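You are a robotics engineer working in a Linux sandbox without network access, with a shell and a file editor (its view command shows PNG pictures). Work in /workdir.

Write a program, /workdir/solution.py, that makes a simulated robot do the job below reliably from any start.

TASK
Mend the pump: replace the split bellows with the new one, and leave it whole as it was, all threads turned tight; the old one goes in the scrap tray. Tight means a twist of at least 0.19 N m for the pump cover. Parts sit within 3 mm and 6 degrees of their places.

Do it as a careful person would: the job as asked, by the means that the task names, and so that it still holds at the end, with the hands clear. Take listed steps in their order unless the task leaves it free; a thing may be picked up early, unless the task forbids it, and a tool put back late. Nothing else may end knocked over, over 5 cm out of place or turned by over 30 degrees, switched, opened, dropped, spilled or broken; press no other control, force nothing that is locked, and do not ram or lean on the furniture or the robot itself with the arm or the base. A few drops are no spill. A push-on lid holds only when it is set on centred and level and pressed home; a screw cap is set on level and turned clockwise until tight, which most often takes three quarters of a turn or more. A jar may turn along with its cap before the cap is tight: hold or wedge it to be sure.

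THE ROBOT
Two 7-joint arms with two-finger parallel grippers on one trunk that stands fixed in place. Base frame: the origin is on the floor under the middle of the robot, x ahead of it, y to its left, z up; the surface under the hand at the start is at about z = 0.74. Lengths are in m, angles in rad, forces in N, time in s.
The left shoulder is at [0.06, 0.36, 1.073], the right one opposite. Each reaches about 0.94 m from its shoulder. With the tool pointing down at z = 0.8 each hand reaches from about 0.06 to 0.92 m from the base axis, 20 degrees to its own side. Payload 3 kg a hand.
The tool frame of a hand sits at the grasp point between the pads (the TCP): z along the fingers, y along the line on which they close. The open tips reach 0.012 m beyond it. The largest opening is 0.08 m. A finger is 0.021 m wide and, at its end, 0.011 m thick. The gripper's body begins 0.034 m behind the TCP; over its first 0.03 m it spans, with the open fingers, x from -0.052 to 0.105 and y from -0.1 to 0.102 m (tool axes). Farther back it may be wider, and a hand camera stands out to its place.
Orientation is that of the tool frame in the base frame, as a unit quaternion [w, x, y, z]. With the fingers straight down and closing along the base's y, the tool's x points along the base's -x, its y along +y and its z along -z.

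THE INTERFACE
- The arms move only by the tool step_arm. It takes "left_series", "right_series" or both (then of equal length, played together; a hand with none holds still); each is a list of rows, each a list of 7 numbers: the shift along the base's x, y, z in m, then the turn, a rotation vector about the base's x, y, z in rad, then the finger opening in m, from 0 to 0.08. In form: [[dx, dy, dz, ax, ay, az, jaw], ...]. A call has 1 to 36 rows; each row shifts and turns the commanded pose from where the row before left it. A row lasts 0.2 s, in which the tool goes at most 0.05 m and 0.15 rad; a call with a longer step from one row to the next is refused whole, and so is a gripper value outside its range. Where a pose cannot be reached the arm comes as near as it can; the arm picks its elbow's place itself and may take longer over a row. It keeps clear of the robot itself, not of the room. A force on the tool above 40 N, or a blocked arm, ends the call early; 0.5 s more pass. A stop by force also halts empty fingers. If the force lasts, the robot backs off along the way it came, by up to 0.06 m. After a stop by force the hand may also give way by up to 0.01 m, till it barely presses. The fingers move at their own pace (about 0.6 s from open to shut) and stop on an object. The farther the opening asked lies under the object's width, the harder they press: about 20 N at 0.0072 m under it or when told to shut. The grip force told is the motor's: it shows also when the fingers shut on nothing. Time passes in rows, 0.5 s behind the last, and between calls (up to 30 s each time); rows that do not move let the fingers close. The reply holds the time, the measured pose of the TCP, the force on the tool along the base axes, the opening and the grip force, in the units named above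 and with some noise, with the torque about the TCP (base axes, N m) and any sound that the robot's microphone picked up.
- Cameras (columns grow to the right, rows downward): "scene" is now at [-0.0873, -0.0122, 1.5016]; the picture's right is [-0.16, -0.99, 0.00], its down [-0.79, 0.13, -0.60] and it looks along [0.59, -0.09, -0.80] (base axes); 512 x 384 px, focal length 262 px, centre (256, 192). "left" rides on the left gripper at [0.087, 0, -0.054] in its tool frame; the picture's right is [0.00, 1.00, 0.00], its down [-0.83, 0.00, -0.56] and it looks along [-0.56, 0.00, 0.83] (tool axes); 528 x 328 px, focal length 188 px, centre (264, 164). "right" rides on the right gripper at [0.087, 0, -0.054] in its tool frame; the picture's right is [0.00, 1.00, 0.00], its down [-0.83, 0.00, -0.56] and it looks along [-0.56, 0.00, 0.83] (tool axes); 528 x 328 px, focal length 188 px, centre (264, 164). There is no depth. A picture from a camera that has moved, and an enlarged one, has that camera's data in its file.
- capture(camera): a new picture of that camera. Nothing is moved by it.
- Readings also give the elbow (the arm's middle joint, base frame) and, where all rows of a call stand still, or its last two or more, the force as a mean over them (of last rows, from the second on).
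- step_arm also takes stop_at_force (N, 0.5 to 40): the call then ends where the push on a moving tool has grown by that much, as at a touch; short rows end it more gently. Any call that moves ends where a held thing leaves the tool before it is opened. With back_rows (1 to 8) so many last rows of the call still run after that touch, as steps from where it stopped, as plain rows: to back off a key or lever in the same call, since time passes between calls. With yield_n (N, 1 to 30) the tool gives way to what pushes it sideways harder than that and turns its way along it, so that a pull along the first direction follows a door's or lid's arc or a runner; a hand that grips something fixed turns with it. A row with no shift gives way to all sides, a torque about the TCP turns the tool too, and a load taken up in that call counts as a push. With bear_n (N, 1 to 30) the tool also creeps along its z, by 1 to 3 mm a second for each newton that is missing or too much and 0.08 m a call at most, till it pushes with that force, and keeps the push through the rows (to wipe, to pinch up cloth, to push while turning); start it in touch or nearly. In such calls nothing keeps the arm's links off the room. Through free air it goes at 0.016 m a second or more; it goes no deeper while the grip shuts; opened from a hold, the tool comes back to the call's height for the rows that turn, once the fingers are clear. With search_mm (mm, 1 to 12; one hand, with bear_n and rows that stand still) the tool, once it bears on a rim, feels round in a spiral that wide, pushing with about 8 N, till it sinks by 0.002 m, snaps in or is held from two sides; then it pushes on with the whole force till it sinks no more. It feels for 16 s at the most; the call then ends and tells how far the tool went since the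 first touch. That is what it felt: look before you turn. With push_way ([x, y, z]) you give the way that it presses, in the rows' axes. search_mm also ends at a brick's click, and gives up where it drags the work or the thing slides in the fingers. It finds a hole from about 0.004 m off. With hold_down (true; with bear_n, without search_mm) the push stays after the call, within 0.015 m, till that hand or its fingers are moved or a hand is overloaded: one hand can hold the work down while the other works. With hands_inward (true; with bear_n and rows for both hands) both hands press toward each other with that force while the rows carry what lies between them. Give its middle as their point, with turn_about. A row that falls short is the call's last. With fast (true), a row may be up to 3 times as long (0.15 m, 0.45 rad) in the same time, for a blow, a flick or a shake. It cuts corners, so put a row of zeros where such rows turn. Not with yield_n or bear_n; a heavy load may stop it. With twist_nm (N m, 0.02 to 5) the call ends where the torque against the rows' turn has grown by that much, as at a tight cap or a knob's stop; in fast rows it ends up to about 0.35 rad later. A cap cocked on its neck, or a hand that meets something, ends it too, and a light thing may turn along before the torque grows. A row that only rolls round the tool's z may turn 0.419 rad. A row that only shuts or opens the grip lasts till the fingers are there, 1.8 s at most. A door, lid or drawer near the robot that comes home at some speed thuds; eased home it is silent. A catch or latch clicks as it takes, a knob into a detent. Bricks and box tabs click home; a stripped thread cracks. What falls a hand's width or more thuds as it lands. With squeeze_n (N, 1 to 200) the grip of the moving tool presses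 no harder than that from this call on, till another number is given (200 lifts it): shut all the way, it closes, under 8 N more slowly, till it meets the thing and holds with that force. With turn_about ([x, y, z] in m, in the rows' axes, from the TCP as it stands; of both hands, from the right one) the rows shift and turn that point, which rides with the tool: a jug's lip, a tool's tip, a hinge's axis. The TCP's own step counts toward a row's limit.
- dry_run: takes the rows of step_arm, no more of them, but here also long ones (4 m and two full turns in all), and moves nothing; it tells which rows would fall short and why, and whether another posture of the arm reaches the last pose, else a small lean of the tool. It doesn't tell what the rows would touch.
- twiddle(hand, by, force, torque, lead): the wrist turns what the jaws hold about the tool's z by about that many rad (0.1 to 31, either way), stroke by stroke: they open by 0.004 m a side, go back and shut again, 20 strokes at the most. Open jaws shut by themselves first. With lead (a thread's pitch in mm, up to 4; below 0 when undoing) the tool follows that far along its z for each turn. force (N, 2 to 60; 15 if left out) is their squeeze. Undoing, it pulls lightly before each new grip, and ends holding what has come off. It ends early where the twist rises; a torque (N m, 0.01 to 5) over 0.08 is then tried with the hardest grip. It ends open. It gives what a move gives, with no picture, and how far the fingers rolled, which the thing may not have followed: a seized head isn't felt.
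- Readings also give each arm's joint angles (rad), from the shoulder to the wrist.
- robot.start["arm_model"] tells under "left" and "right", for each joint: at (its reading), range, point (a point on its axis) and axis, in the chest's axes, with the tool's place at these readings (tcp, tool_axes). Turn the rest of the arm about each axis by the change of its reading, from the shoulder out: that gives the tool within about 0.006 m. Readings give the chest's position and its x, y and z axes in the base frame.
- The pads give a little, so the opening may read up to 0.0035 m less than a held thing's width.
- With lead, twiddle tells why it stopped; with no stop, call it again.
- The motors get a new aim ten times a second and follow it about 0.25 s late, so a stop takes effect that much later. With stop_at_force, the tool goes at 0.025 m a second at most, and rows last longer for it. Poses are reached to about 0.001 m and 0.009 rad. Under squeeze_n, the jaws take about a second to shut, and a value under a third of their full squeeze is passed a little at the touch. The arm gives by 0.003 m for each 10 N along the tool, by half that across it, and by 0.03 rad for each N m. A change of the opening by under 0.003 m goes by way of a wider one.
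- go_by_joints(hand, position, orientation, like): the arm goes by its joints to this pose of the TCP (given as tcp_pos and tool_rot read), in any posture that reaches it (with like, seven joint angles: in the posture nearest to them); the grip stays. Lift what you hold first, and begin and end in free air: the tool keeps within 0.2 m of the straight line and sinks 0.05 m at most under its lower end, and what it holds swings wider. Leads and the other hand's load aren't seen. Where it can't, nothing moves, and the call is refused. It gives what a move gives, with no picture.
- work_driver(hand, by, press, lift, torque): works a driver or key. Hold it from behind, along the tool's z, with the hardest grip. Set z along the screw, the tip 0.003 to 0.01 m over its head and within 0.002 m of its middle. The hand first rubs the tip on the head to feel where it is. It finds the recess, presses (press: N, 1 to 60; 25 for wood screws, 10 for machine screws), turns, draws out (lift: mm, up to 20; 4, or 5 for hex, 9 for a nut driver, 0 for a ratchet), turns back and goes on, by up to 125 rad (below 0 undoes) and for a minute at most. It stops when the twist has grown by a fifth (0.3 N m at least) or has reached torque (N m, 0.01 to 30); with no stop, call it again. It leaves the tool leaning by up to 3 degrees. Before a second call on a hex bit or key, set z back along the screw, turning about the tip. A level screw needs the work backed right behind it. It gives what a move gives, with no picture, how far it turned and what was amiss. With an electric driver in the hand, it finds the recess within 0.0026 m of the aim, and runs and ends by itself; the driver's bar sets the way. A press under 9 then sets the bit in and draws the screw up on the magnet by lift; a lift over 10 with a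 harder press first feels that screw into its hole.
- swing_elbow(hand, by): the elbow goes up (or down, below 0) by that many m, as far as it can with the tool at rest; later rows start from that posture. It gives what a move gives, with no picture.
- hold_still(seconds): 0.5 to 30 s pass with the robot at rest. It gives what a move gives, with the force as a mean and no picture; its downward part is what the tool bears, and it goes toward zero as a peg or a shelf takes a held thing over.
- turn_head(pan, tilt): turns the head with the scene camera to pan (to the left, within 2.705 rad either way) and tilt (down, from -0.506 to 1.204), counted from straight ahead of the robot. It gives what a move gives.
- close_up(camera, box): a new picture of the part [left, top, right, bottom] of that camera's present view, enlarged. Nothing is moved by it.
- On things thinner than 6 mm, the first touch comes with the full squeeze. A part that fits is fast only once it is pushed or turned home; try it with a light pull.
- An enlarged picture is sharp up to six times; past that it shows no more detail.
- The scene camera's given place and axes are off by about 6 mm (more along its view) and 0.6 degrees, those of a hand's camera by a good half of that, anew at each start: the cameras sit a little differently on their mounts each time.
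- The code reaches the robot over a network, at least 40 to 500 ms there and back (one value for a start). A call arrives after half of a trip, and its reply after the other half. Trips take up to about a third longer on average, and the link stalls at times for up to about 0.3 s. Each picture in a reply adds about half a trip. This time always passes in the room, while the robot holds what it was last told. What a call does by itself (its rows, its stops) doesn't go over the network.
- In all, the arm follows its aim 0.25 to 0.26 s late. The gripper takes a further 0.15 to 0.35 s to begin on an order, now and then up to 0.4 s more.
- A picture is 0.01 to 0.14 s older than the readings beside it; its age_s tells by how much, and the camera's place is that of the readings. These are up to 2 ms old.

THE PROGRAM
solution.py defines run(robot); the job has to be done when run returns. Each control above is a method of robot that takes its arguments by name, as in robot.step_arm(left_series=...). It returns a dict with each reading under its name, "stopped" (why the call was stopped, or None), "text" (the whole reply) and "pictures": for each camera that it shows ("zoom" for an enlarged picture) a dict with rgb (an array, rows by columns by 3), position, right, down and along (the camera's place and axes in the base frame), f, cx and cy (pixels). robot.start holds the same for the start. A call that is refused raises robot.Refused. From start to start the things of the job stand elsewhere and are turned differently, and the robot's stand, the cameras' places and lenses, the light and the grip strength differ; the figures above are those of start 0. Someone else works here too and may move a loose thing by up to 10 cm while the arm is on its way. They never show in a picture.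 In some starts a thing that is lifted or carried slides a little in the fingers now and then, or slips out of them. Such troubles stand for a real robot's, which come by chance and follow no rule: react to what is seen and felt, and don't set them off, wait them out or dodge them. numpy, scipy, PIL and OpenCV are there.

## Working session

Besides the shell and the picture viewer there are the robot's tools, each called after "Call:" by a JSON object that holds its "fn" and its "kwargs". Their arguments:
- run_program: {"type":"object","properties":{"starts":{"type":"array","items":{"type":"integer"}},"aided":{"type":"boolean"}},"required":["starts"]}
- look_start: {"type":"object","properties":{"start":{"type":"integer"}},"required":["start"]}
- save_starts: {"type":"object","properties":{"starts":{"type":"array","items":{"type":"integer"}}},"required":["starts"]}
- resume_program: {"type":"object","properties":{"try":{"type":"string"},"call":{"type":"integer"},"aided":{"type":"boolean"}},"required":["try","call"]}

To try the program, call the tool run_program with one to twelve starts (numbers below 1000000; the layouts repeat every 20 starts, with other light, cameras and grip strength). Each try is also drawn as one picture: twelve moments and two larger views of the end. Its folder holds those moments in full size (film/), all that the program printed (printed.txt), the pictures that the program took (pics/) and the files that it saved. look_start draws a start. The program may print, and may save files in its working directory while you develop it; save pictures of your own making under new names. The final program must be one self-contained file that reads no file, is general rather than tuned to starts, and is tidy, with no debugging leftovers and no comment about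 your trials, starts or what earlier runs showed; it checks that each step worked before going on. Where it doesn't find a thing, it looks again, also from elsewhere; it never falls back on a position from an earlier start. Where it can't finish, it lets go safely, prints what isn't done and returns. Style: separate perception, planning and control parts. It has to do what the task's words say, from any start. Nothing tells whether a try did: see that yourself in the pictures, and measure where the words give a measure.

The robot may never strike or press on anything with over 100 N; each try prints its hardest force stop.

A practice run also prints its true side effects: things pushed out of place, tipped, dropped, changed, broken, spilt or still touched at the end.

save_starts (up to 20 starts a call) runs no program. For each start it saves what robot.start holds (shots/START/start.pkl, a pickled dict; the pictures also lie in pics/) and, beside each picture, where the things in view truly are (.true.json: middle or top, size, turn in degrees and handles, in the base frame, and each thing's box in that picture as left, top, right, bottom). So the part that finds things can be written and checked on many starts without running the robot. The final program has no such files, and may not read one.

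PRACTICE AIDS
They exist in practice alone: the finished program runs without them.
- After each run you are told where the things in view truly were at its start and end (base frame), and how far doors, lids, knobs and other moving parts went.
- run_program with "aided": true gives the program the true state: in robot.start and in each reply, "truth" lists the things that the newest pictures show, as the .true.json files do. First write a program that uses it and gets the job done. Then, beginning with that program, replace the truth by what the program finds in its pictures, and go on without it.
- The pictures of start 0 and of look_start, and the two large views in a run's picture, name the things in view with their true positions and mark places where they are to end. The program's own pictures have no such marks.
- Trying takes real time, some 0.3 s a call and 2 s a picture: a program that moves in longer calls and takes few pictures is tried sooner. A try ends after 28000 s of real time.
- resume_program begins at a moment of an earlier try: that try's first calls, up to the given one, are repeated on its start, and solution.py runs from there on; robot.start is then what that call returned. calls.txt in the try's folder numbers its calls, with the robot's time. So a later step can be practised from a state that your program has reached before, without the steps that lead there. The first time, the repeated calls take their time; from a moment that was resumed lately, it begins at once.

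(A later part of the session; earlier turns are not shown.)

View /workdir/runs/036_start21/film.png

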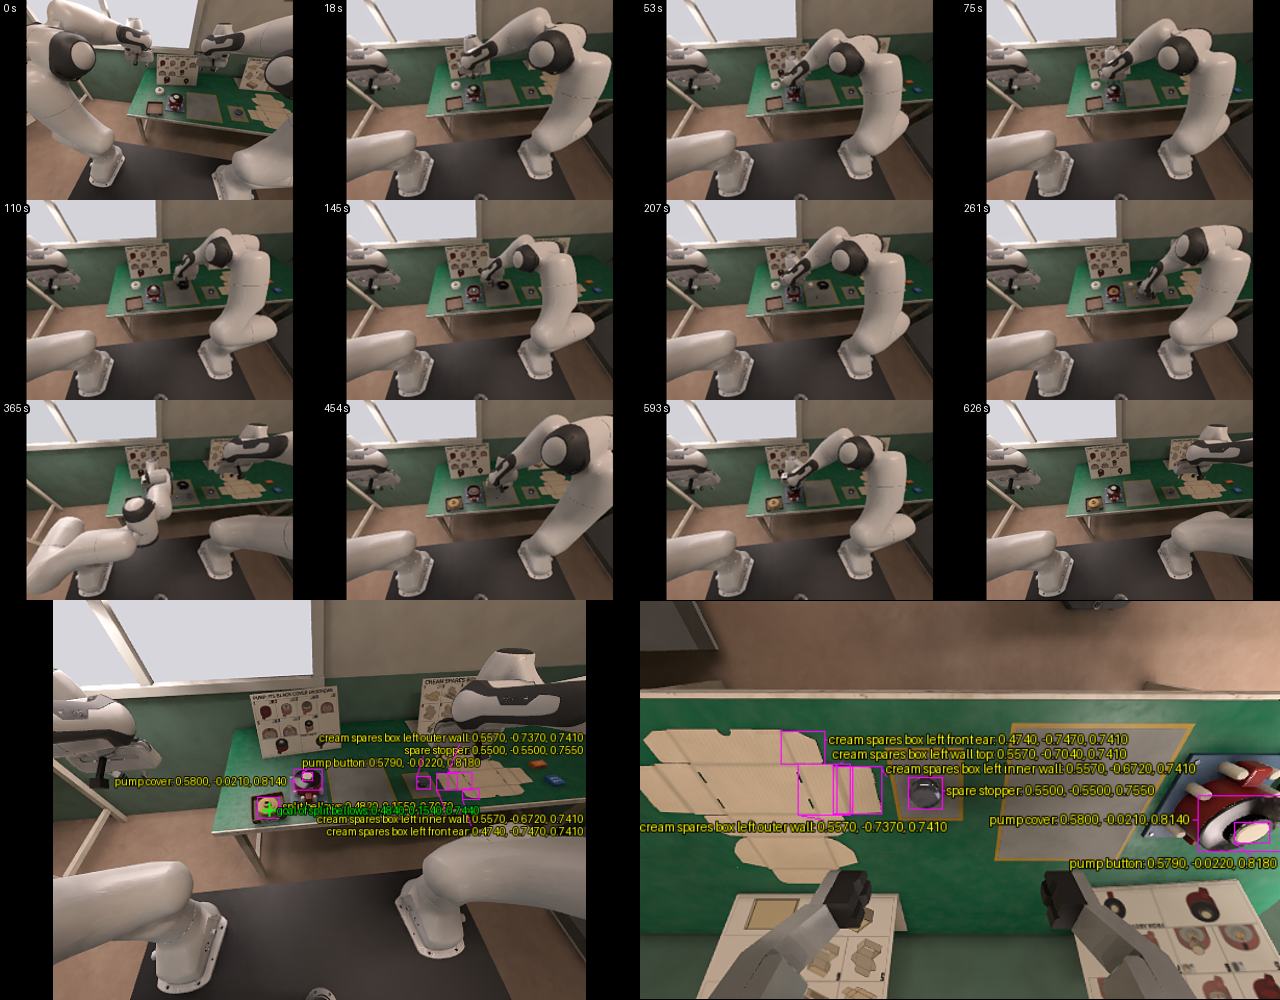

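```bash
cd /workdir; wc -l src/*.py; cat src/a_geometry.py src/b_parts.py
```

```text
  276 src/a_geometry.py
   71 src/b_parts.py
  383 src/c_vision.py
  240 src/d_planning.py
  144 src/e_control.py
  495 src/f_job.py
 1609 total
"""Mends the pump: takes it apart, scraps the split bellows, builds it up on the new one and screws the cover tight.

The file has five parts: geometry and the things' models, perception, planning, control, and the job itself.
Lengths are in m and angles in rad, in the base frame, unless something else is said.
"""
import heapq
from collections import namedtuple
from contextlib import suppress
from functools import lru_cache, partial
from itertools import islice

import cv2
import numpy as np
from scipy.optimize import least_squares
from scipy.spatial.transform import Rotation


class Trouble(Exception):
    """A step did not go as planned, and is to be tried again."""


class Stuck(Exception):
    """There is no way on."""


# ======================================================================================================================
# Geometry and models
# ======================================================================================================================

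MM = 0.001
X, Y, UP = np.eye(3)
DOWN = np.diag([-1.0, 1.0, -1.0])  # the tool frame with the fingers straight down, closing along y


def unit(vector):
    return vector / (np.linalg.norm(vector, axis=-1, keepdims=True) + 1e-12)


def rotation(vector):
    return Rotation.from_rotvec(vector).as_matrix()


def rotation_vector(matrix):
    return Rotation.from_matrix(matrix).as_rotvec()


def angle_between(a, b):
    return np.arctan2(np.linalg.norm(np.cross(a, b)), a @ b)


def turning(a, b):
    """The shortest rotation that takes direction a to direction b."""
    axis = np.cross(a, b)
    if np.linalg.norm(axis) < 1e-9:
        axis = np.cross(a, X if abs(a[0]) < 0.9 else Y)
    return rotation(unit(axis) * angle_between(a, b))


def heading(frame):
    """The turn of the tool about the vertical, counted from DOWN."""
    return np.arctan2(-frame[0, 1], frame[1, 1])


def flat_distance(a, b):
    return np.linalg.norm((np.asarray(a) - b)[..., :2], axis=-1)


def at_height(point, z):
    return np.array([point[0], point[1], z])


def grid(*values):
    """All combinations of the given values, as rows."""
    return np.stack(np.meshgrid(*values, indexing='ij'), -1).reshape(-1, len(values))


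def span(half, step):
    """Even steps from -half to half, none longer than step."""
    return np.linspace(-half, half, 2 * int(np.ceil(half / step - 1e-9)) + 1)


def depth(shape, tilt):
    """How far the lowest point of a tilted shape lies under the middle of its foot."""
    return (shape.profile @ np.array([np.sin(tilt), -np.cos(tilt)])).max(axis=0)


class Round:
    """A solid of revolution about z: its profile and its visible rings, as (radius, height) in mm."""
    CELL = 0.25 * MM
    gleam = 0.0  # the width of the bright line by which it shows, if it does not show by its edges
    spins = [0.0]  # the turns about its axis that look different
    fineness = 3.0  # the step in pixels in which it is looked for
    faintest = 0.45  # the least share of its outline that shows from close by

    def __init__(self, profile, rings=()):
        self.profile, self.rings = np.array(profile) * MM, np.array(rings) * MM
        self.radius, self.height = self.profile.max(axis=0)
        cells = np.zeros((int(self.height / self.CELL) + 9, int(self.radius / self.CELL) + 9), np.uint8)
        cv2.fillPoly(cells, [np.round(self.profile / self.CELL + [0, 4]).astype(np.int32)], 1)
        self.solid = cv2.erode(cells, np.ones((3, 3), np.uint8)) > 0
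        rows, columns = np.nonzero(self.solid)
        weight_height, tilts = np.average(rows - 4, weights=columns) * self.CELL, np.radians(np.arange(181))
        energy = depth(self, tilts) + weight_height * np.cos(tilts)
        downhill = np.array([min(i, max(i - 1, 0), min(i + 1, 180), key=energy.__getitem__) for i in range(181)])
        for _ in range(8):
            downhill = downhill[downhill]
        self.rests = tilts[downhill]

    def settled(self, tilt):
        """The tilt at which it comes to rest on a flat bench when it is let go at this one."""
        return self.rests[np.minimum(np.degrees(tilt).astype(int), 180)]

    def distance(self, points):
        corners = np.column_stack([np.hypot(points[:, 0], points[:, 1]), points[:, 2]])[:, None] - self.profile
        sides = np.roll(self.profile, -1, axis=0) - self.profile
        along = np.clip((corners * sides).sum(axis=2) / (sides * sides).sum(axis=1), 0, 1)
        return np.linalg.norm(corners - along[..., None] * sides, axis=2).min(axis=1) * ~Round.contains(self, points)

    def contains(self, points):
        row = np.round(points[..., 2] / self.CELL).astype(int) + 4
        column = np.round(np.hypot(points[..., 0], points[..., 1]) / self.CELL).astype(int)
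        return self.solid[np.clip(row, 0, len(self.solid) - 1), np.minimum(column, self.solid.shape[1] - 1)]

    def edges(self, eye, spacing):
        """Points and tangents along the rings, and along the sides as the eye sees them."""
        points, tangents = [], []
        for r, z in self.rings:
            angle = np.linspace(0, 2 * np.pi, max(20, int(2 * np.pi * r / spacing)), endpoint=False)
            outward = np.column_stack([np.cos(angle), np.sin(angle), 0 * angle])
            points.append(r * outward + z * UP)
            tangents.append(np.cross(UP, outward))
        bearing, distance = np.arctan2(eye[1], eye[0]), np.hypot(eye[0], eye[1])
        for (r0, z0), (r1, z1) in zip(self.profile, self.profile[1:]):
            if z1 - z0 < 5 * MM or r0 != r1 or not 0 < r0 < distance:
                continue
            heights = np.linspace(z0 + MM, z1 - MM, max(2, int(0.6 * (z1 - z0) / spacing)))[:, None]
            for angle in bearing + np.arccos(r0 / distance) * np.array([-1, 1]):
                points.append(r0 * (np.cos(angle) * X + np.sin(angle) * Y) + heights * UP)
                tangents.append(np.tile(UP, (len(heights), 1)))
        return np.vstack(points), np.vstack(tangents)


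class Coil(Round):
    """A right-handed coil of bright wire about z, in mm. From afar it shows by the gleam along its wire."""
    spins, fineness, faintest = np.arange(6) * np.pi / 3, 1.5, 0.37

    def __init__(self, radius, wire, turns, heights, afar):
        outer, height = radius + wire, heights[-1] + wire
        super().__init__([(0, 0), (outer, 0), (outer, height), (0, height)])
        self.core, self.wire, self.turns, self.heights = radius * MM, wire * MM, turns, np.array(heights) * MM
        self.gleam = 0.3 * self.wire if afar else 0.0

    def line(self, turns):
        angle = 2 * np.pi * turns
        return np.stack([self.core * np.cos(angle), self.core * np.sin(angle),
                         np.interp(turns, self.turns, self.heights)], -1)

    def contains(self, points):
        turns = np.arctan2(points[..., 1:2], points[..., 0:1]) / (2 * np.pi) % 1 + np.arange(self.turns[-1])
        up = np.abs(points[..., 2:] - np.interp(turns, self.turns, self.heights)).min(axis=-1)
        return np.hypot(np.hypot(points[..., 0], points[..., 1]) - self.core, up) < 0.9 * self.wire

    def edges(self, eye, spacing):
        turns = np.arange(0, self.turns[-1] - 0.01, min(spacing / (2 * np.pi * self.core), 0.08))
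        points = self.line(turns)
        tangents, sight = unit(self.line(turns + 0.01) - points), unit(eye - points)
        if self.gleam:
            return points + unit(sight + UP) * self.wire, tangents
        aside = unit(np.cross(tangents, sight)) * self.wire
        return np.vstack([points + aside, points - aside]), np.vstack([tangents, tangents])


class Oblong:
    """A rectangle with a border and round corners, in mm: a tray with its wall and floor, a slab or a flat mat."""
    gleam = 0.0

    def __init__(self, length, width, border, corner, spins, height=0, floor=0):
        self.outer = np.array([length, width]) * MM / 2
        self.inner, self.corner, self.spins = self.outer - border * MM, corner * MM, spins
        self.radius, self.height, self.floor = np.linalg.norm(self.outer), height * MM, floor * MM
        self.profile = np.array([[self.radius, 0], [self.radius, self.height]])

    def distance(self, points):
        flat, z = np.abs(points[..., :2]), points[..., 2]
        outside, inside = (flat - self.outer).max(axis=-1), (self.inner - flat).min(axis=-1)
        return np.maximum.reduce([outside, -z, z - self.height, np.minimum(inside, z - self.floor)])

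    def contains(self, points):
        return self.distance(points) < -0.3 * MM

    def edges(self, eye, spacing):
        points, tangents = [], []
        for half, heights in ((self.outer, {0, self.height}), (self.inner, {self.floor, self.height})):
            for z in heights:
                for along, size, across in ((X, half[0], Y * half[1]), (Y, half[1], X * half[0])):
                    steps = span(size - self.corner, 2 * spacing)[:, None] * along + z * UP
                    points += [steps + across, steps - across]
                    tangents.append(np.tile(along, (2 * len(steps), 1)))
        return np.vstack(points), np.vstack(tangents)


class Fingers:
    """The room that the two fingers fill, in the tool frame."""
    radius, height, profile = 0.1, 0.0, np.zeros((1, 2))

    def __init__(self, opening):
        self.opening = opening

    def contains(self, points):
        x, y, z = np.abs(points[..., 0]), np.abs(points[..., 1]) - self.opening / 2, points[..., 2]
        return (x < 11 * MM) & (y > 0) & (y < 14 * MM - 0.3 * z) & (z < 12.5 * MM)


class Body:
    """A shape at a place: the middle of its foot, and its axes."""

    def __init__(self, shape, foot, frame=np.eye(3)):
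        self.shape, self.foot, self.frame = shape, np.array(foot, float), frame
        self.axis = frame[:, 2]
        self.middle, self.top = self.at(shape.height / 2), self.at(shape.height)
        self.tilt = angle_between(self.axis, UP)
        self.lowest = self.foot[2] - depth(shape, self.tilt)
        self.highest = self.foot[2] + depth(shape, np.pi - self.tilt)

    def at(self, height):
        return self.foot + self.axis * height

    def moved(self, shift, turn=(0, 0, 0)):
        """Shifted, and turned about its middle."""
        spin = rotation(turn)
        return Body(self.shape, self.middle + shift + spin @ (self.foot - self.middle), spin @ self.frame)

    def spun(self):
        """The turns about its own axis that look different."""
        return [self.moved(0, self.axis * angle) for angle in self.shape.spins]

    def flipped(self):
        """Turned over about its widest part."""
        radii, heights = self.shape.profile.T
        waist = self.at(heights[radii == radii.max()].mean())
        return self.moved(2 * (waist - self.middle), self.frame[:, 0] * np.pi)

    def resting(self, z):
        """Raised or lowered until its lowest point is at this height."""
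        return self.moved(UP * (z - self.lowest))

    def tilted(self, tilt):
        return self.moved(0, unit(np.cross(UP, self.axis) + 1e-9 * Y) * (tilt - self.tilt))

    def settled(self):
        """As it comes to rest when it is let go on a flat bench."""
        return self.tilted(self.shape.settled(self.tilt)).resting(self.lowest)

    def carried(self, position, frame):
        """In the base frame, if it is given in a frame with this position and these axes."""
        return Body(self.shape, position + frame @ self.foot, frame @ self.frame)

    def relative(self, position, frame):
        return self.carried(-frame.T @ position, frame.T)

    def contains(self, points):
        local = (points - self.foot) @ self.frame
        inside = np.einsum('...i,...i', local, local) < self.shape.radius ** 2 + self.shape.height ** 2
        inside[inside] = self.shape.contains(local[inside])
        return inside

    def distance(self, points):
        return self.shape.distance((points - self.foot) @ self.frame)

    def filling(self):
        """Points spread through the body."""
        across, along = np.linspace(-1, 1, 14) * self.shape.radius, np.linspace(0.05, 0.95, 10) * self.shape.height
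        points = self.foot + grid(across, across, along) @ self.frame.T
        return points[self.contains(points)]


class Hold:
    """Where the pads can take a part, in mm: across its axis at a height, or along its axis, so far out from it."""

    def __init__(self, height, width, out=None, play=10):
        self.width, self.opening, self.along = width * MM, (width + play) * MM, out is not None
        self.contact = np.array([out or 0, 0, height]) * MM
        self.axes = rotation(X * np.pi / 2) if self.along else np.eye(3)


class Part:
    """A part of the pump and how it is handled; lengths are given in mm.

    colour: its shares of red, green and blue. holds: the usual one, then those for a part that has fallen. grip: the usual height of the TCP over its
    foot. squeeze: in N. seat: the height of its foot over the housing's, in place. entry: how far over its seat it
    meets the part that guides it. near: its shape as the hand sees it from close by.
    """

    def __init__(self, name, shape, colour, holds, grip, squeeze, seat, entry, near=None):
        self.name, self.shape, self.near = name, shape, near or shape
        self.colour, self.holds, self.squeeze = np.array(colour), holds, squeeze
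        self.grip, self.seat, self.entry = grip * MM, seat * MM, entry * MM


CLOSED_PUMP = Round([(0, 0), (60, 0), (60, 61.2), (28.5, 63.5), (28.5, 77.5), (22, 77.5), (22, 78.5), (20, 80.5),
                     (0, 80.5)], [(59.7, 57.7), (59.9, 61.2), (22, 78.5), (20, 80.5)])
HOUSING = Round([(0, 0), (60, 0), (60, 58), (57, 58), (57, 5), (0, 5)], [(60, 58), (56.9, 58)])
BELLOWS = Round([(0, 0), (42, 0), (44, 2), (36, 6.5), (44, 11), (36, 15), (44, 19.5), (36, 24), (44, 28), (42, 30),
                 (16, 30), (16, 44.7), (14.7, 46), (9.4, 46), (8, 44.7), (8, 34), (0, 34)],
                [(44, 2), (44, 11), (44, 19.5), (44, 28), (42, 30), (16, 30), (16, 44.7), (9.4, 46), (8, 44.7)])
FAR_COIL, NEAR_COIL = (Coil(5.9, 1.02, [0, 1, 5, 6], [1, 2.5, 17.5, 19], afar) for afar in (True, False))
TRAY = Oblong(140, 130, 3, 12, np.arange(18) * np.pi / 18, height=30, floor=4)
MAT = Oblong(315, 280, 7, 7, span(0.4, 0.1))
STAND = Oblong(184, 170, 1, 1, [0.0], height=10, floor=10)  # the slab on which the pump stands between pegs
PEG = Round([(0, 0), (9, 0), (9, 36), (0, 36)], [(9, 35)])
SPOUT = Oblong(36, 32, 1, 1, [0.0], height=38, floor=38)
FIXTURES = [Body(STAND, [-0.008, 0, -STAND.height]), Body(SPOUT, [-0.076, 0, 0])]  # from the housing's foot
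FIXTURES += [Body(PEG, [x, side * y, 0]) for x, y in ((0.042, 0.058), (-0.042, 0.058), (-0.08, 0.026))
             for side in (1, -1)]

OLD_BELLOWS, NEW_BELLOWS = (
    Part(name, BELLOWS, colour, [Hold(39, 31, play=22), Hold(39, 31), Hold(15, 29, out=35)],
         grip=45, squeeze=15, seat=5, entry=12)
    for name, colour in (('split bellows', (140, 106, 65)), ('new bellows', (160, 144, 127))))
PLATE = Part('pressure plate',
             Round([(16.7, 0), (44, 0), (46, 3), (23, 3), (23, 14), (16.7, 14)],
                   [(46, 3), (23, 3), (23, 14), (16.7, 14)]),
             (100, 95, 93), [Hold(9, 45.5, play=14), Hold(9, 45.5), Hold(1.5, 3, out=37)],
             grip=17, squeeze=15, seat=35, entry=17)
VALVE = Part('vent valve',
             Round([(0, 0), (6, 0), (7.5, 1.5), (7.5, 8), (12, 8), (12, 11), (4, 11), (4, 28), (3, 29), (0, 29)],
                   [(12, 8), (12, 11), (4, 11), (4, 28), (3, 29)]),
             (167, 113, 30), [Hold(23, 7.5, play=22), Hold(23, 7.5), Hold(9.5, 23.5), Hold(14.5, 29, out=0)],
             grip=26, squeeze=12, seat=43, entry=10)
SPRING = Part('valve spring', FAR_COIL, (115, 104, 95), [Hold(15, 13.5, play=22), Hold(15, 13.5), Hold(10, 13.5), Hold(10, 20, out=0)],
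              grip=16, squeeze=10, seat=54, entry=19, near=NEAR_COIL)
BUTTON = Part('pump button',
              Round([(0, 18), (8, 18), (8, 0), (26, 0), (26, 2.5), (22, 2.5), (22, 22.5), (20, 24.5), (0, 24.5)],
                    [(26, 0), (26, 2.5), (22, 2.5), (22, 22.5), (20, 24.5)]),
              (200, 174, 146), [Hold(15, 43.5, play=22), Hold(15, 43.5), Hold(1.2, 51.5), Hold(12.2, 24.5, out=13)],
              grip=18, squeeze=15, seat=56, entry=19)
COVER = Part('pump cover',
             Round([(23, 9), (53, 8), (53, 0), (55.5, 0), (55.5, 7), (60, 7), (60, 10), (28.5, 13), (28.5, 25.5),
                    (27.5, 26.5), (23, 26.5)], [(59.7, 6.6), (59.9, 10.1), (23.1, 26.5), (28.5, 25.5)]),
             (33, 29, 26), [Hold(21, 57, play=22), Hold(21, 57)], grip=28, squeeze=25, seat=56, entry=17)

STACK = (NEW_BELLOWS, PLATE, VALVE, SPRING, BUTTON, COVER)  # from the bottom up
GUIDES = {PLATE: NEW_BELLOWS, VALVE: NEW_BELLOWS, SPRING: VALVE, BUTTON: SPRING, COVER: BUTTON}  # what each slides on
PITCH, THREAD = 4 * MM, 5 * MM  # the cover's lead for each turn, and its way from loose to tight
BENCH_HEIGHT = 0.74  # roughly; it is measured on the pump
```

```bash
cd /workdir; cat src/c_vision.py
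```

```text
# ======================================================================================================================
# Perception: the things' outlines are laid over the pictures and moved until they lie on the pictures' edges
# ======================================================================================================================

Fit = namedtuple('Fit', 'body support')
SEEN = 0.5  # the least share of an outline that has to lie on edges for the thing to count as seen
SURE, CHANCE = 0.62, 0.3  # the share that leaves no doubt, and one that is reached by chance
SIGHT = np.concatenate([np.arange(0.5, 6, 0.5), np.arange(6, 160, 1.5)])[:, None] * MM
FREE = (X, Y, UP), (X, Y, UP), (8, 6, 4, 3, 2, 2)  # the shifts, turns and reaches of a fit without bounds
CAMERA_PLACE = np.array([0.0866, 0.0, -0.0538])  # of a hand's camera in the tool frame
MOUNT_DOUBT = np.array([0.004] * 3 + [0.007] * 3)


class View:
    """One picture with its camera. The mount is the camera's error: a shift and a turn in its own axes."""

    def __init__(self, picture, offset, mount):
        self.rgb, self.f = picture['rgb'], picture['f']
        self.centre = np.array([picture['cx'], picture['cy']]) - 0.5
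        self.size = np.array(self.rgb.shape[1::-1])
        axes = np.column_stack([picture['right'], picture['down'], picture['along']])
        self.told_place, self.told_axes = picture['position'] - offset, Rotation.from_matrix(axes).as_matrix()
        self.fields, self.foreground = {}, []
        self.remount(mount)

    def remount(self, mount):
        self.mount = mount
        self.eye, self.axes = self.told_place + self.told_axes @ mount[:3], self.told_axes @ rotation(mount[3:])

    def project(self, points):
        local = (points - self.eye) @ self.axes
        return self.centre + self.f * local[..., :2] / np.maximum(local[..., 2:], MM)

    def pixel_size(self, point):
        return max((point - self.eye) @ self.axes[:, 2], 0.02) / self.f

    def frames(self, points):
        """Which points are within the picture."""
        pixels = self.project(points)
        return np.all((pixels >= 3) & (pixels <= self.size - 4), axis=-1)

    def shows(self, points, others):
        """Which points are within the picture and not behind one of the bodies."""
        seen = self.frames(points)
        sight = points[:, None] + unit(self.eye - points)[:, None] * SIGHT
        for body in (*others, *self.foreground):
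            aside = np.linalg.norm(np.cross(body.foot - self.eye, unit(points - self.eye)), axis=-1)
            near = seen & (aside < np.hypot(body.shape.radius, body.shape.height))
            seen[near] = ~body.contains(sight[near]).any(axis=1)
        return seen

    def edges_at(self, pixels, body, blur):
        """At rows of pixels: the edge's direction with its angle doubled, its energy, and that with the grain added."""
        ridges = body.shape.gleam > 0
        blur = round(max(blur, body.shape.gleam / self.pixel_size(body.middle)) * 4) / 4
        if (ridges, blur) not in self.fields:
            image = cv2.GaussianBlur(np.sqrt(self.rgb.astype(np.float32) + 6), (0, 0), blur)
            cosine, sine, energy = (ridge_tensor if ridges else edge_tensor)(image, np.hypot(blur, 0.8))
            grain = 0.1 if ridges else np.clip(4 * np.percentile(energy[::4, ::4], 30), 0.01, 0.1)
            self.fields[ridges, blur] = np.dstack([cosine, sine, energy, energy + grain]).astype(np.float32)
        return cv2.remap(self.fields[ridges, blur], pixels.astype(np.float32), None, cv2.INTER_LINEAR)


def edge_tensor(image, width):
    gx, gy = (cv2.Scharr(image, cv2.CV_32F, *way, scale=width / 13) for way in ((1, 0), (0, 1)))
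    return (gx * gx - gy * gy).mean(2), (2 * gx * gy).mean(2), (gx * gx + gy * gy).mean(2)


def ridge_tensor(image, width):
    xx, xy, yy = (cv2.Sobel(image.mean(2), cv2.CV_32F, *way, scale=-width ** 2 / 2) for way in ((2, 0), (1, 1), (0, 2)))
    spread = np.hypot(xx - yy, 2 * xy) + 1e-6
    energy = np.maximum((xx + yy + spread) / 2, 0) ** 2
    return energy * (xx - yy) / spread, energy * 2 * xy / spread, energy


def outline(view, body, others, spacing=4):
    """Points on the body's edges that nothing hides, and their normals in the picture; none if too little shows."""
    step = max(spacing * view.pixel_size(body.middle), 0.5 * MM)
    points, tangents = body.shape.edges((view.eye - body.foot) @ body.frame, step)
    points, tangents = body.foot + points @ body.frame.T, tangents @ body.frame.T
    seen = view.shows(points, (body, *others))
    if seen.sum() < max(12, 0.15 * len(seen)) or view.frames(points).mean() < 0.6:
        seen[:] = False
    along = unit(view.project(points + 0.1 * MM * tangents) - view.project(points))
    return points[seen], along[seen][:, ::-1] * [1, -1]


def energy_across(edges, normals):
    """The edges' energy across the normals less their energy along them."""
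    nx, ny = normals[..., 0], normals[..., 1]
    return edges[..., 0] * (nx * nx - ny * ny) + edges[..., 1] * 2 * nx * ny


def nearest_edges(view, body, points, normals, reach):
    """For each point: how many pixels along its normal the nearest clear edge lies, and the trust in that edge."""
    steps = np.arange(-reach - 1, reach + 1.01, 0.5)
    edges = view.edges_at(view.project(points)[:, None] + steps[:, None] * normals[:, None], body, 1)
    across = energy_across(edges, normals[:, None])
    strength = np.sqrt(np.maximum(edges[..., 2] + across, 0) / 2)
    before, here, after = strength[:, :-2], strength[:, 1:-1], strength[:, 2:]
    trust = np.maximum(across / (edges[..., 3] + 1e-6), 0)[:, 1:-1] ** 2 * ((here >= before) & (here > after))
    best = np.argmax(trust * np.sqrt(here) * np.exp(-2 * (steps[1:-1] / reach) ** 2), axis=1)
    before, here, after, trust = (values[np.arange(len(best)), best] for values in (before, here, after, trust))
    peak = np.clip((after - before) / np.maximum(2 * here - before - after, 1e-9), -1, 1)
    return steps[best + 1] + 0.25 * peak, trust


def agreement(view, body, points, normals):
    """For each point of the body's outline: how well it lies on an edge of the picture, from 0 to 1."""
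    if not len(points):
        return np.zeros(0)
    offset, trust = nearest_edges(view, body, points, normals, 2)
    return trust * np.exp(-(offset / 1.8) ** 2)


def rated(view, body, others):
    """The body with its support: the share of its visible outline that lies on edges of the picture."""
    marks = agreement(view, body, *outline(view, body, others))
    return Fit(body, float(marks.sum() / max(len(marks), 1)))


def seen_through(view, body, others):
    """What speaks against the body: edges of other things that it would hide, as a share of its own outline."""
    total = 0.0
    for other in others:
        points, normals = outline(view, other, others)
        hidden = ~view.shows(points, [body])
        total += max(np.sum(agreement(view, other, points[hidden], normals[hidden]) - CHANCE), 0)
    return total / max(len(outline(view, body, others)[0]), 1)


def refine(views, body, others, shifts, turns=(), reaches=(5, 4, 3, 2, 2), mount_too=False):
    """Moves the body along the shifts and about the turns until its edges lie on those of the pictures."""
    moves = np.array([[*way * 5 * MM, 0, 0, 0] for way in shifts] + [[0, 0, 0, *way * 0.1] for way in turns])
    remounts = np.diag(MOUNT_DOUBT)[:6 * mount_too]
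    small = 0.01
    for reach in reaches:
        mount, slopes, matches = views[0].mount, [], []
        for view in views:
            points, normals = outline(view, body, others)
            if not len(points):
                continue
            changed = [view.project(points + move[:3] + np.cross(move[3:], points - body.middle))
                       for move in moves * small]
            for change in remounts * small:
                view.remount(mount + change)
                changed.append(view.project(points))
                view.remount(mount)
            slopes.append(((np.array(changed) - view.project(points)) * normals).sum(axis=2).T / small)
            matches.append(nearest_edges(view, body, points, normals, reach))
        if not slopes:
            break
        slope, (offset, trust) = np.vstack(slopes), np.hstack(matches)
        prior = np.concatenate([np.zeros(len(moves)), -(mount / MOUNT_DOUBT)[:len(remounts)]])
        step = np.zeros(len(prior))
        for _ in range(6):
            weighted = 0.1 * slope.T * trust / (1 + ((offset - slope @ step) / (0.3 * reach)) ** 2)
            step = np.linalg.solve(weighted @ slope + np.eye(len(step)), weighted @ offset + prior)
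        body = body.moved(*np.split(step[:len(moves)] @ moves, 2))
        for view in views:
            view.remount(mount + step[len(moves):] @ remounts)
    return body


def likeness(view, body, points, normals, shifts, blur):
    """For each shift of the points: how well they lie on edges that run across their normals, from -1 to 1."""
    local, moves = np.float32((points - view.eye) @ view.axes), np.float32(shifts @ view.axes)
    scores = []
    for batch in np.array_split(moves, len(moves) // 2000 + 1):
        x, y, z = (local[:, i] + batch[:, i, None] for i in range(3))
        scale = np.float32(view.f) / np.maximum(z, MM)
        edges = view.edges_at(cv2.merge([x * scale + float(view.centre[0]), y * scale + float(view.centre[1])]), body, blur)
        scores.append((energy_across(edges, np.float32(normals)) / (edges[..., 3] + 1e-6)).mean(axis=1))
    return np.concatenate(scores)


def scan(view, poses, half, others, ways=(X, Y), count=4, coarseness=2.0, each=8):
    """The likeliest few places of a body that lies within half a width of one of the poses, along two ways."""
    found = []
    for body in poses:
        points, normals = outline(view, body, others, 3 * coarseness)
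        if not len(points):
            continue
        steps = span(half, coarseness * view.pixel_size(body.middle))
        shifts, blur, few = grid(steps, steps) @ np.array(ways), 0.75 * coarseness, slice(0, None, len(points) // 20 + 1)
        rough = likeness(view, body, points[few], normals[few], shifts, blur)
        likely, scores = np.argsort(-rough)[:300 + len(shifts) // 25], np.full(len(shifts), -1, np.float32)
        scores[likely] = likeness(view, body, points, normals, shifts[likely], blur)
        peaks = likely[(scores >= cv2.dilate(scores.reshape(len(steps), -1), np.ones((5, 5))).ravel())[likely]]
        found += [(scores[i] * len(points) ** 0.25, body, shifts[i]) for i in peaks[np.argsort(-scores[peaks])[:each]]]
    return [body.moved(shift) for _, body, shift in sorted(found, key=lambda entry: -entry[0])[:count]]


def best(*fits):
    return max(fits, key=lambda fit: fit.support, default=Fit(None, 0.0))


def best_fit(view, guesses, others, shifts=(X, Y), turns=(UP,)):
    return best(*(rated(view, refine([view], body, others, shifts, turns), others) for body in guesses))


def tiled(poses, half, tile):
    """Copies of the poses, spread so that scans of one tile each cover an area of this half width."""
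    steps = span(half - tile, 2 * tile)
    return [body.moved(shift) for shift in grid(steps, steps, [0]) for body in poses]


def measure(view, poses, half, others):
    """The body near one of the poses: at that pose's height and tilt, unless it clearly fits better free."""
    resting = best_fit(view, scan(view, poses, half, others, count=5, coarseness=poses[0].shape.fineness), others)
    if resting.body is None:
        return resting
    free = rated(view, refine([view], resting.body, others, *FREE), others)
    return free if free.support > resting.support + 0.06 else resting


def measure_held(view, expected, tool):
    """The body between the fingers, which may have slid along the pads or swung in them."""
    x, y, z = tool.T
    guesses = [expected] + scan(view, [expected], 2 * MM, [], (x, z), 2, 1.5)
    fit = best_fit(view, guesses, [], (x, y, z), ())
    if fit.support < SEEN:
        guesses = scan(view, [expected], 15 * MM, [], (x, z), 8, 2)
        guesses += scan(view, [expected.moved(0, y * swing) for swing in span(0.6, 0.15)], 15 * MM, [], (x, z), 6, 3)
        fit = best(fit, best_fit(view, guesses, [], (x, y, z), (y,)))
    if fit.body is None:
        return fit
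    swung = best_fit(view, [fit.body], [], (x, y, z), (y,))
    return swung if swung.support > fit.support + 0.04 else fit


def measure_twice(views, guess, others):
    """The body near the guess as two pictures agree on it: as on a flat floor, unless it clearly fits better aslant."""
    (first, second), fineness = views, guess.shape.fineness

    def placed(pose):
        return [body for flat in scan(first, pose.spun(), 0.015, others, count=2, coarseness=fineness, each=1)
                for body in scan(second, [flat], 0.03, others, (unit(flat.middle - first.eye), X), 1, fineness)]

    def agreed(body, *freedom):
        body = refine(views, body, others, *freedom)
        return Fit(body, min(best_fit(view, [body], others).support for view in views))

    level = best(Fit(guess, 0.0), *(agreed(body, (X, Y, UP), (UP, body.axis))
                                    for tilt in np.unique(guess.shape.rests) for body in placed(guess.tilted(tilt))))
    aslant = best(*(agreed(body, *FREE) for body in [level.body] + placed(guess)))
    fit = aslant if aslant.support > level.support + 0.05 else level
    body, support = max(fit, agreed(fit.body.flipped(), *FREE),
                        key=lambda fit: (fit.support - SEEN + 0.05) * len(outline(first, fit.body, others)[0]))
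    return Fit(body, support - max(seen_through(view, body, others) for view in views))


def colour_of(view, body, others):
    """The red, green and blue of what the picture shows of the body."""
    points = body.filling()
    columns, rows = np.round(view.project(points[view.shows(points, others)])).astype(int).T
    return np.median(view.rgb[rows, columns], axis=0) if len(rows) else np.zeros(3)


def colour_gap(first, second):
    """How unlike two colours are: in their tint, and much less in their brightness."""
    first, second = first + 5, second + 5
    return np.hypot(np.linalg.norm(first / first.sum() - second / second.sum()), 0.08 * np.log(first.sum() / second.sum()))


def overlaps(body, others):
    points = body.filling()
    return np.any([other.contains(points) for other in others], axis=0).mean() > 0.25


def could_be(part, view, body, others):
    """Whether the body has the part's colour and stands clear of the others. The bellows differ only in colour."""
    if overlaps(body, others):
        return False
    colour = colour_of(view, body, others)
    errors = {twin: colour_gap(colour, twin.colour) for twin in (OLD_BELLOWS, *STACK) if twin.shape is part.shape}
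    return errors[part] < 0.13 and errors[part] == min(errors.values())


def tumbled(shape, place, tilts):
    """The shape at these tilts toward all sides, with its middle over the place and its lowest point at its height."""
    poses = []
    for tilt in tilts:
        for bearing in np.linspace(0, 2 * np.pi, 1 + int(28 * np.sin(tilt)), endpoint=False):
            body = Body(shape, place, rotation(UP * bearing) @ rotation(Y * tilt))
            poses.append(body.moved(place - body.middle).resting(place[2]))
    return poses + poses[0].spun()[2::2]


def sightings(part, view, poses, half, others):
    """What looks like the part within half a width of the poses, likeliest first."""
    pixel = view.pixel_size(poses[0].middle)
    coarseness = 1.5 if part is SPRING else np.clip(part.shape.radius / pixel / 12, 2, 5)
    guesses = scan(view, poses, half, [], count=150, coarseness=coarseness, each=3)
    guesses = list(islice((body for body in guesses if could_be(part, view, body, others)), 24))
    if part is not SPRING:
        nearby = [body.moved(0, body.frame @ turn) for body in guesses for turn in 0.1 * np.array([0 * X, X, -X, Y, -Y])]
        guesses = scan(view, nearby, 5 * coarseness * pixel, others, count=10, each=1)
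    fits = [rated(view, refine([view], body, others, *FREE), others) for body in guesses[:10]]
    bodies = [fit.body for fit in sorted(fits, key=lambda fit: -fit.support) if fit.support >= SEEN - 0.05]
    return [body for i, body in enumerate(bodies)
            if all(np.linalg.norm([body.foot - other.foot, body.top - other.top]) > 6 * MM for other in bodies[:i])]


def looks_empty(view, body, others):
    """Whether the bench shows no strong edges where the body is to stand, as far as the others leave it in view."""
    cell, radius = 1 * MM, body.shape.radius + 8 * MM
    steps = span(radius + 10 * MM, cell)
    points = body.foot + grid(steps, steps, [0])
    seen = view.shows(points, others).reshape(len(steps), -1).astype(np.uint8)
    seen = (cv2.erode(seen, np.ones((21, 21))) > 0) & (flat_distance(points, body.foot) < radius).reshape(seen.shape)
    energy = view.edges_at(view.project(points).reshape(*seen.shape, 2), Body(HOUSING, body.foot), 1.5)[..., 2]
    return np.sum(seen & (energy > 0.8)) * cell ** 2 < 15 * MM ** 2


def calibrate(views, body, others):
    """Fits the mount of one camera and the place of a body to pictures of it from several sides."""
    marks = []
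    for view in views:
        guesses = scan(view, [body], 14 * MM, others, count=1, coarseness=2.5)
        marks.append(view.project((guesses or [body])[0].top))

    def misfit(unknowns):
        for view in views:
            view.remount(unknowns[:6])
        errors = [(view.project(body.top + unknowns[6:]) - mark) / 3 for view, mark in zip(views, marks)]
        return np.concatenate([*errors, unknowns[:6] / MOUNT_DOUBT, unknowns[6:] / 0.01])

    unknowns = least_squares(misfit, np.zeros(9), x_scale=0.003, loss='soft_l1').x
    misfit(unknowns)
    body = refine(views, body.moved(unknowns[6:]), others, (X, Y, UP), (), (10, 8, 6, 4, 3, 2, 2), mount_too=True)
    return Fit(body, min(rated(view, body, others).support for view in views))


class Camera:
    """A camera, with what is known of its errors: an offset in the base frame, and its mount."""

    def __init__(self, robot, name):
        self.robot, self.name = robot, name
        self.offset, self.mount = np.zeros(3), np.zeros(6)
        self.whole = View(robot.start['pictures'][name], self.offset, self.mount)

    def capture(self):
        self.whole = View(self.robot.capture(camera=self.name)['pictures'][self.name], self.offset, self.mount)
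        return self.whole

    def close_up(self, point, radius):
        """An enlarged picture of what lies within the radius of the point."""
        whole = self.whole
        half = np.minimum(max(radius / whole.pixel_size(point), 20), whole.size / 2)
        middle = np.clip(whole.project(point), half, whole.size - half)
        box = [int(round(edge)) for edge in (*(middle - half), *(middle + half))]
        return View(self.robot.close_up(camera=self.name, box=box)['pictures']['zoom'], self.offset, self.mount)


class HandCamera(Camera):
    """A camera that rides on an arm. The pose that comes with its picture is also the newest reading of the arm."""

    def __init__(self, robot, arm):
        super().__init__(robot, arm.side)
        self.arm, self.calibrated = arm, False
        self.offset = self.whole.told_place - arm.position - arm.frame @ CAMERA_PLACE
        self.axes_on_tool = arm.frame.T @ self.whole.told_axes

    def close_up(self, point, radius):
        arm = self.arm
        self.whole.told_place = arm.position + arm.frame @ CAMERA_PLACE
        self.whole.told_axes = arm.frame @ self.axes_on_tool
        self.whole.remount(self.mount)
        view = super().close_up(point, radius)
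        arm.frame = view.told_axes @ self.axes_on_tool.T
        arm.position = view.told_place - arm.frame @ CAMERA_PLACE
        view.foreground.append(Body(Fingers(arm.opening), arm.position, arm.frame))
        return view

    def learn(self, views, body, others):
        """Learns its mount from pictures of the body; returns the body at its true place."""
        fit = calibrate(views, body, others)
        if fit.support >= SEEN:
            self.mount, self.calibrated = views[0].mount, True
        return fit.body
```

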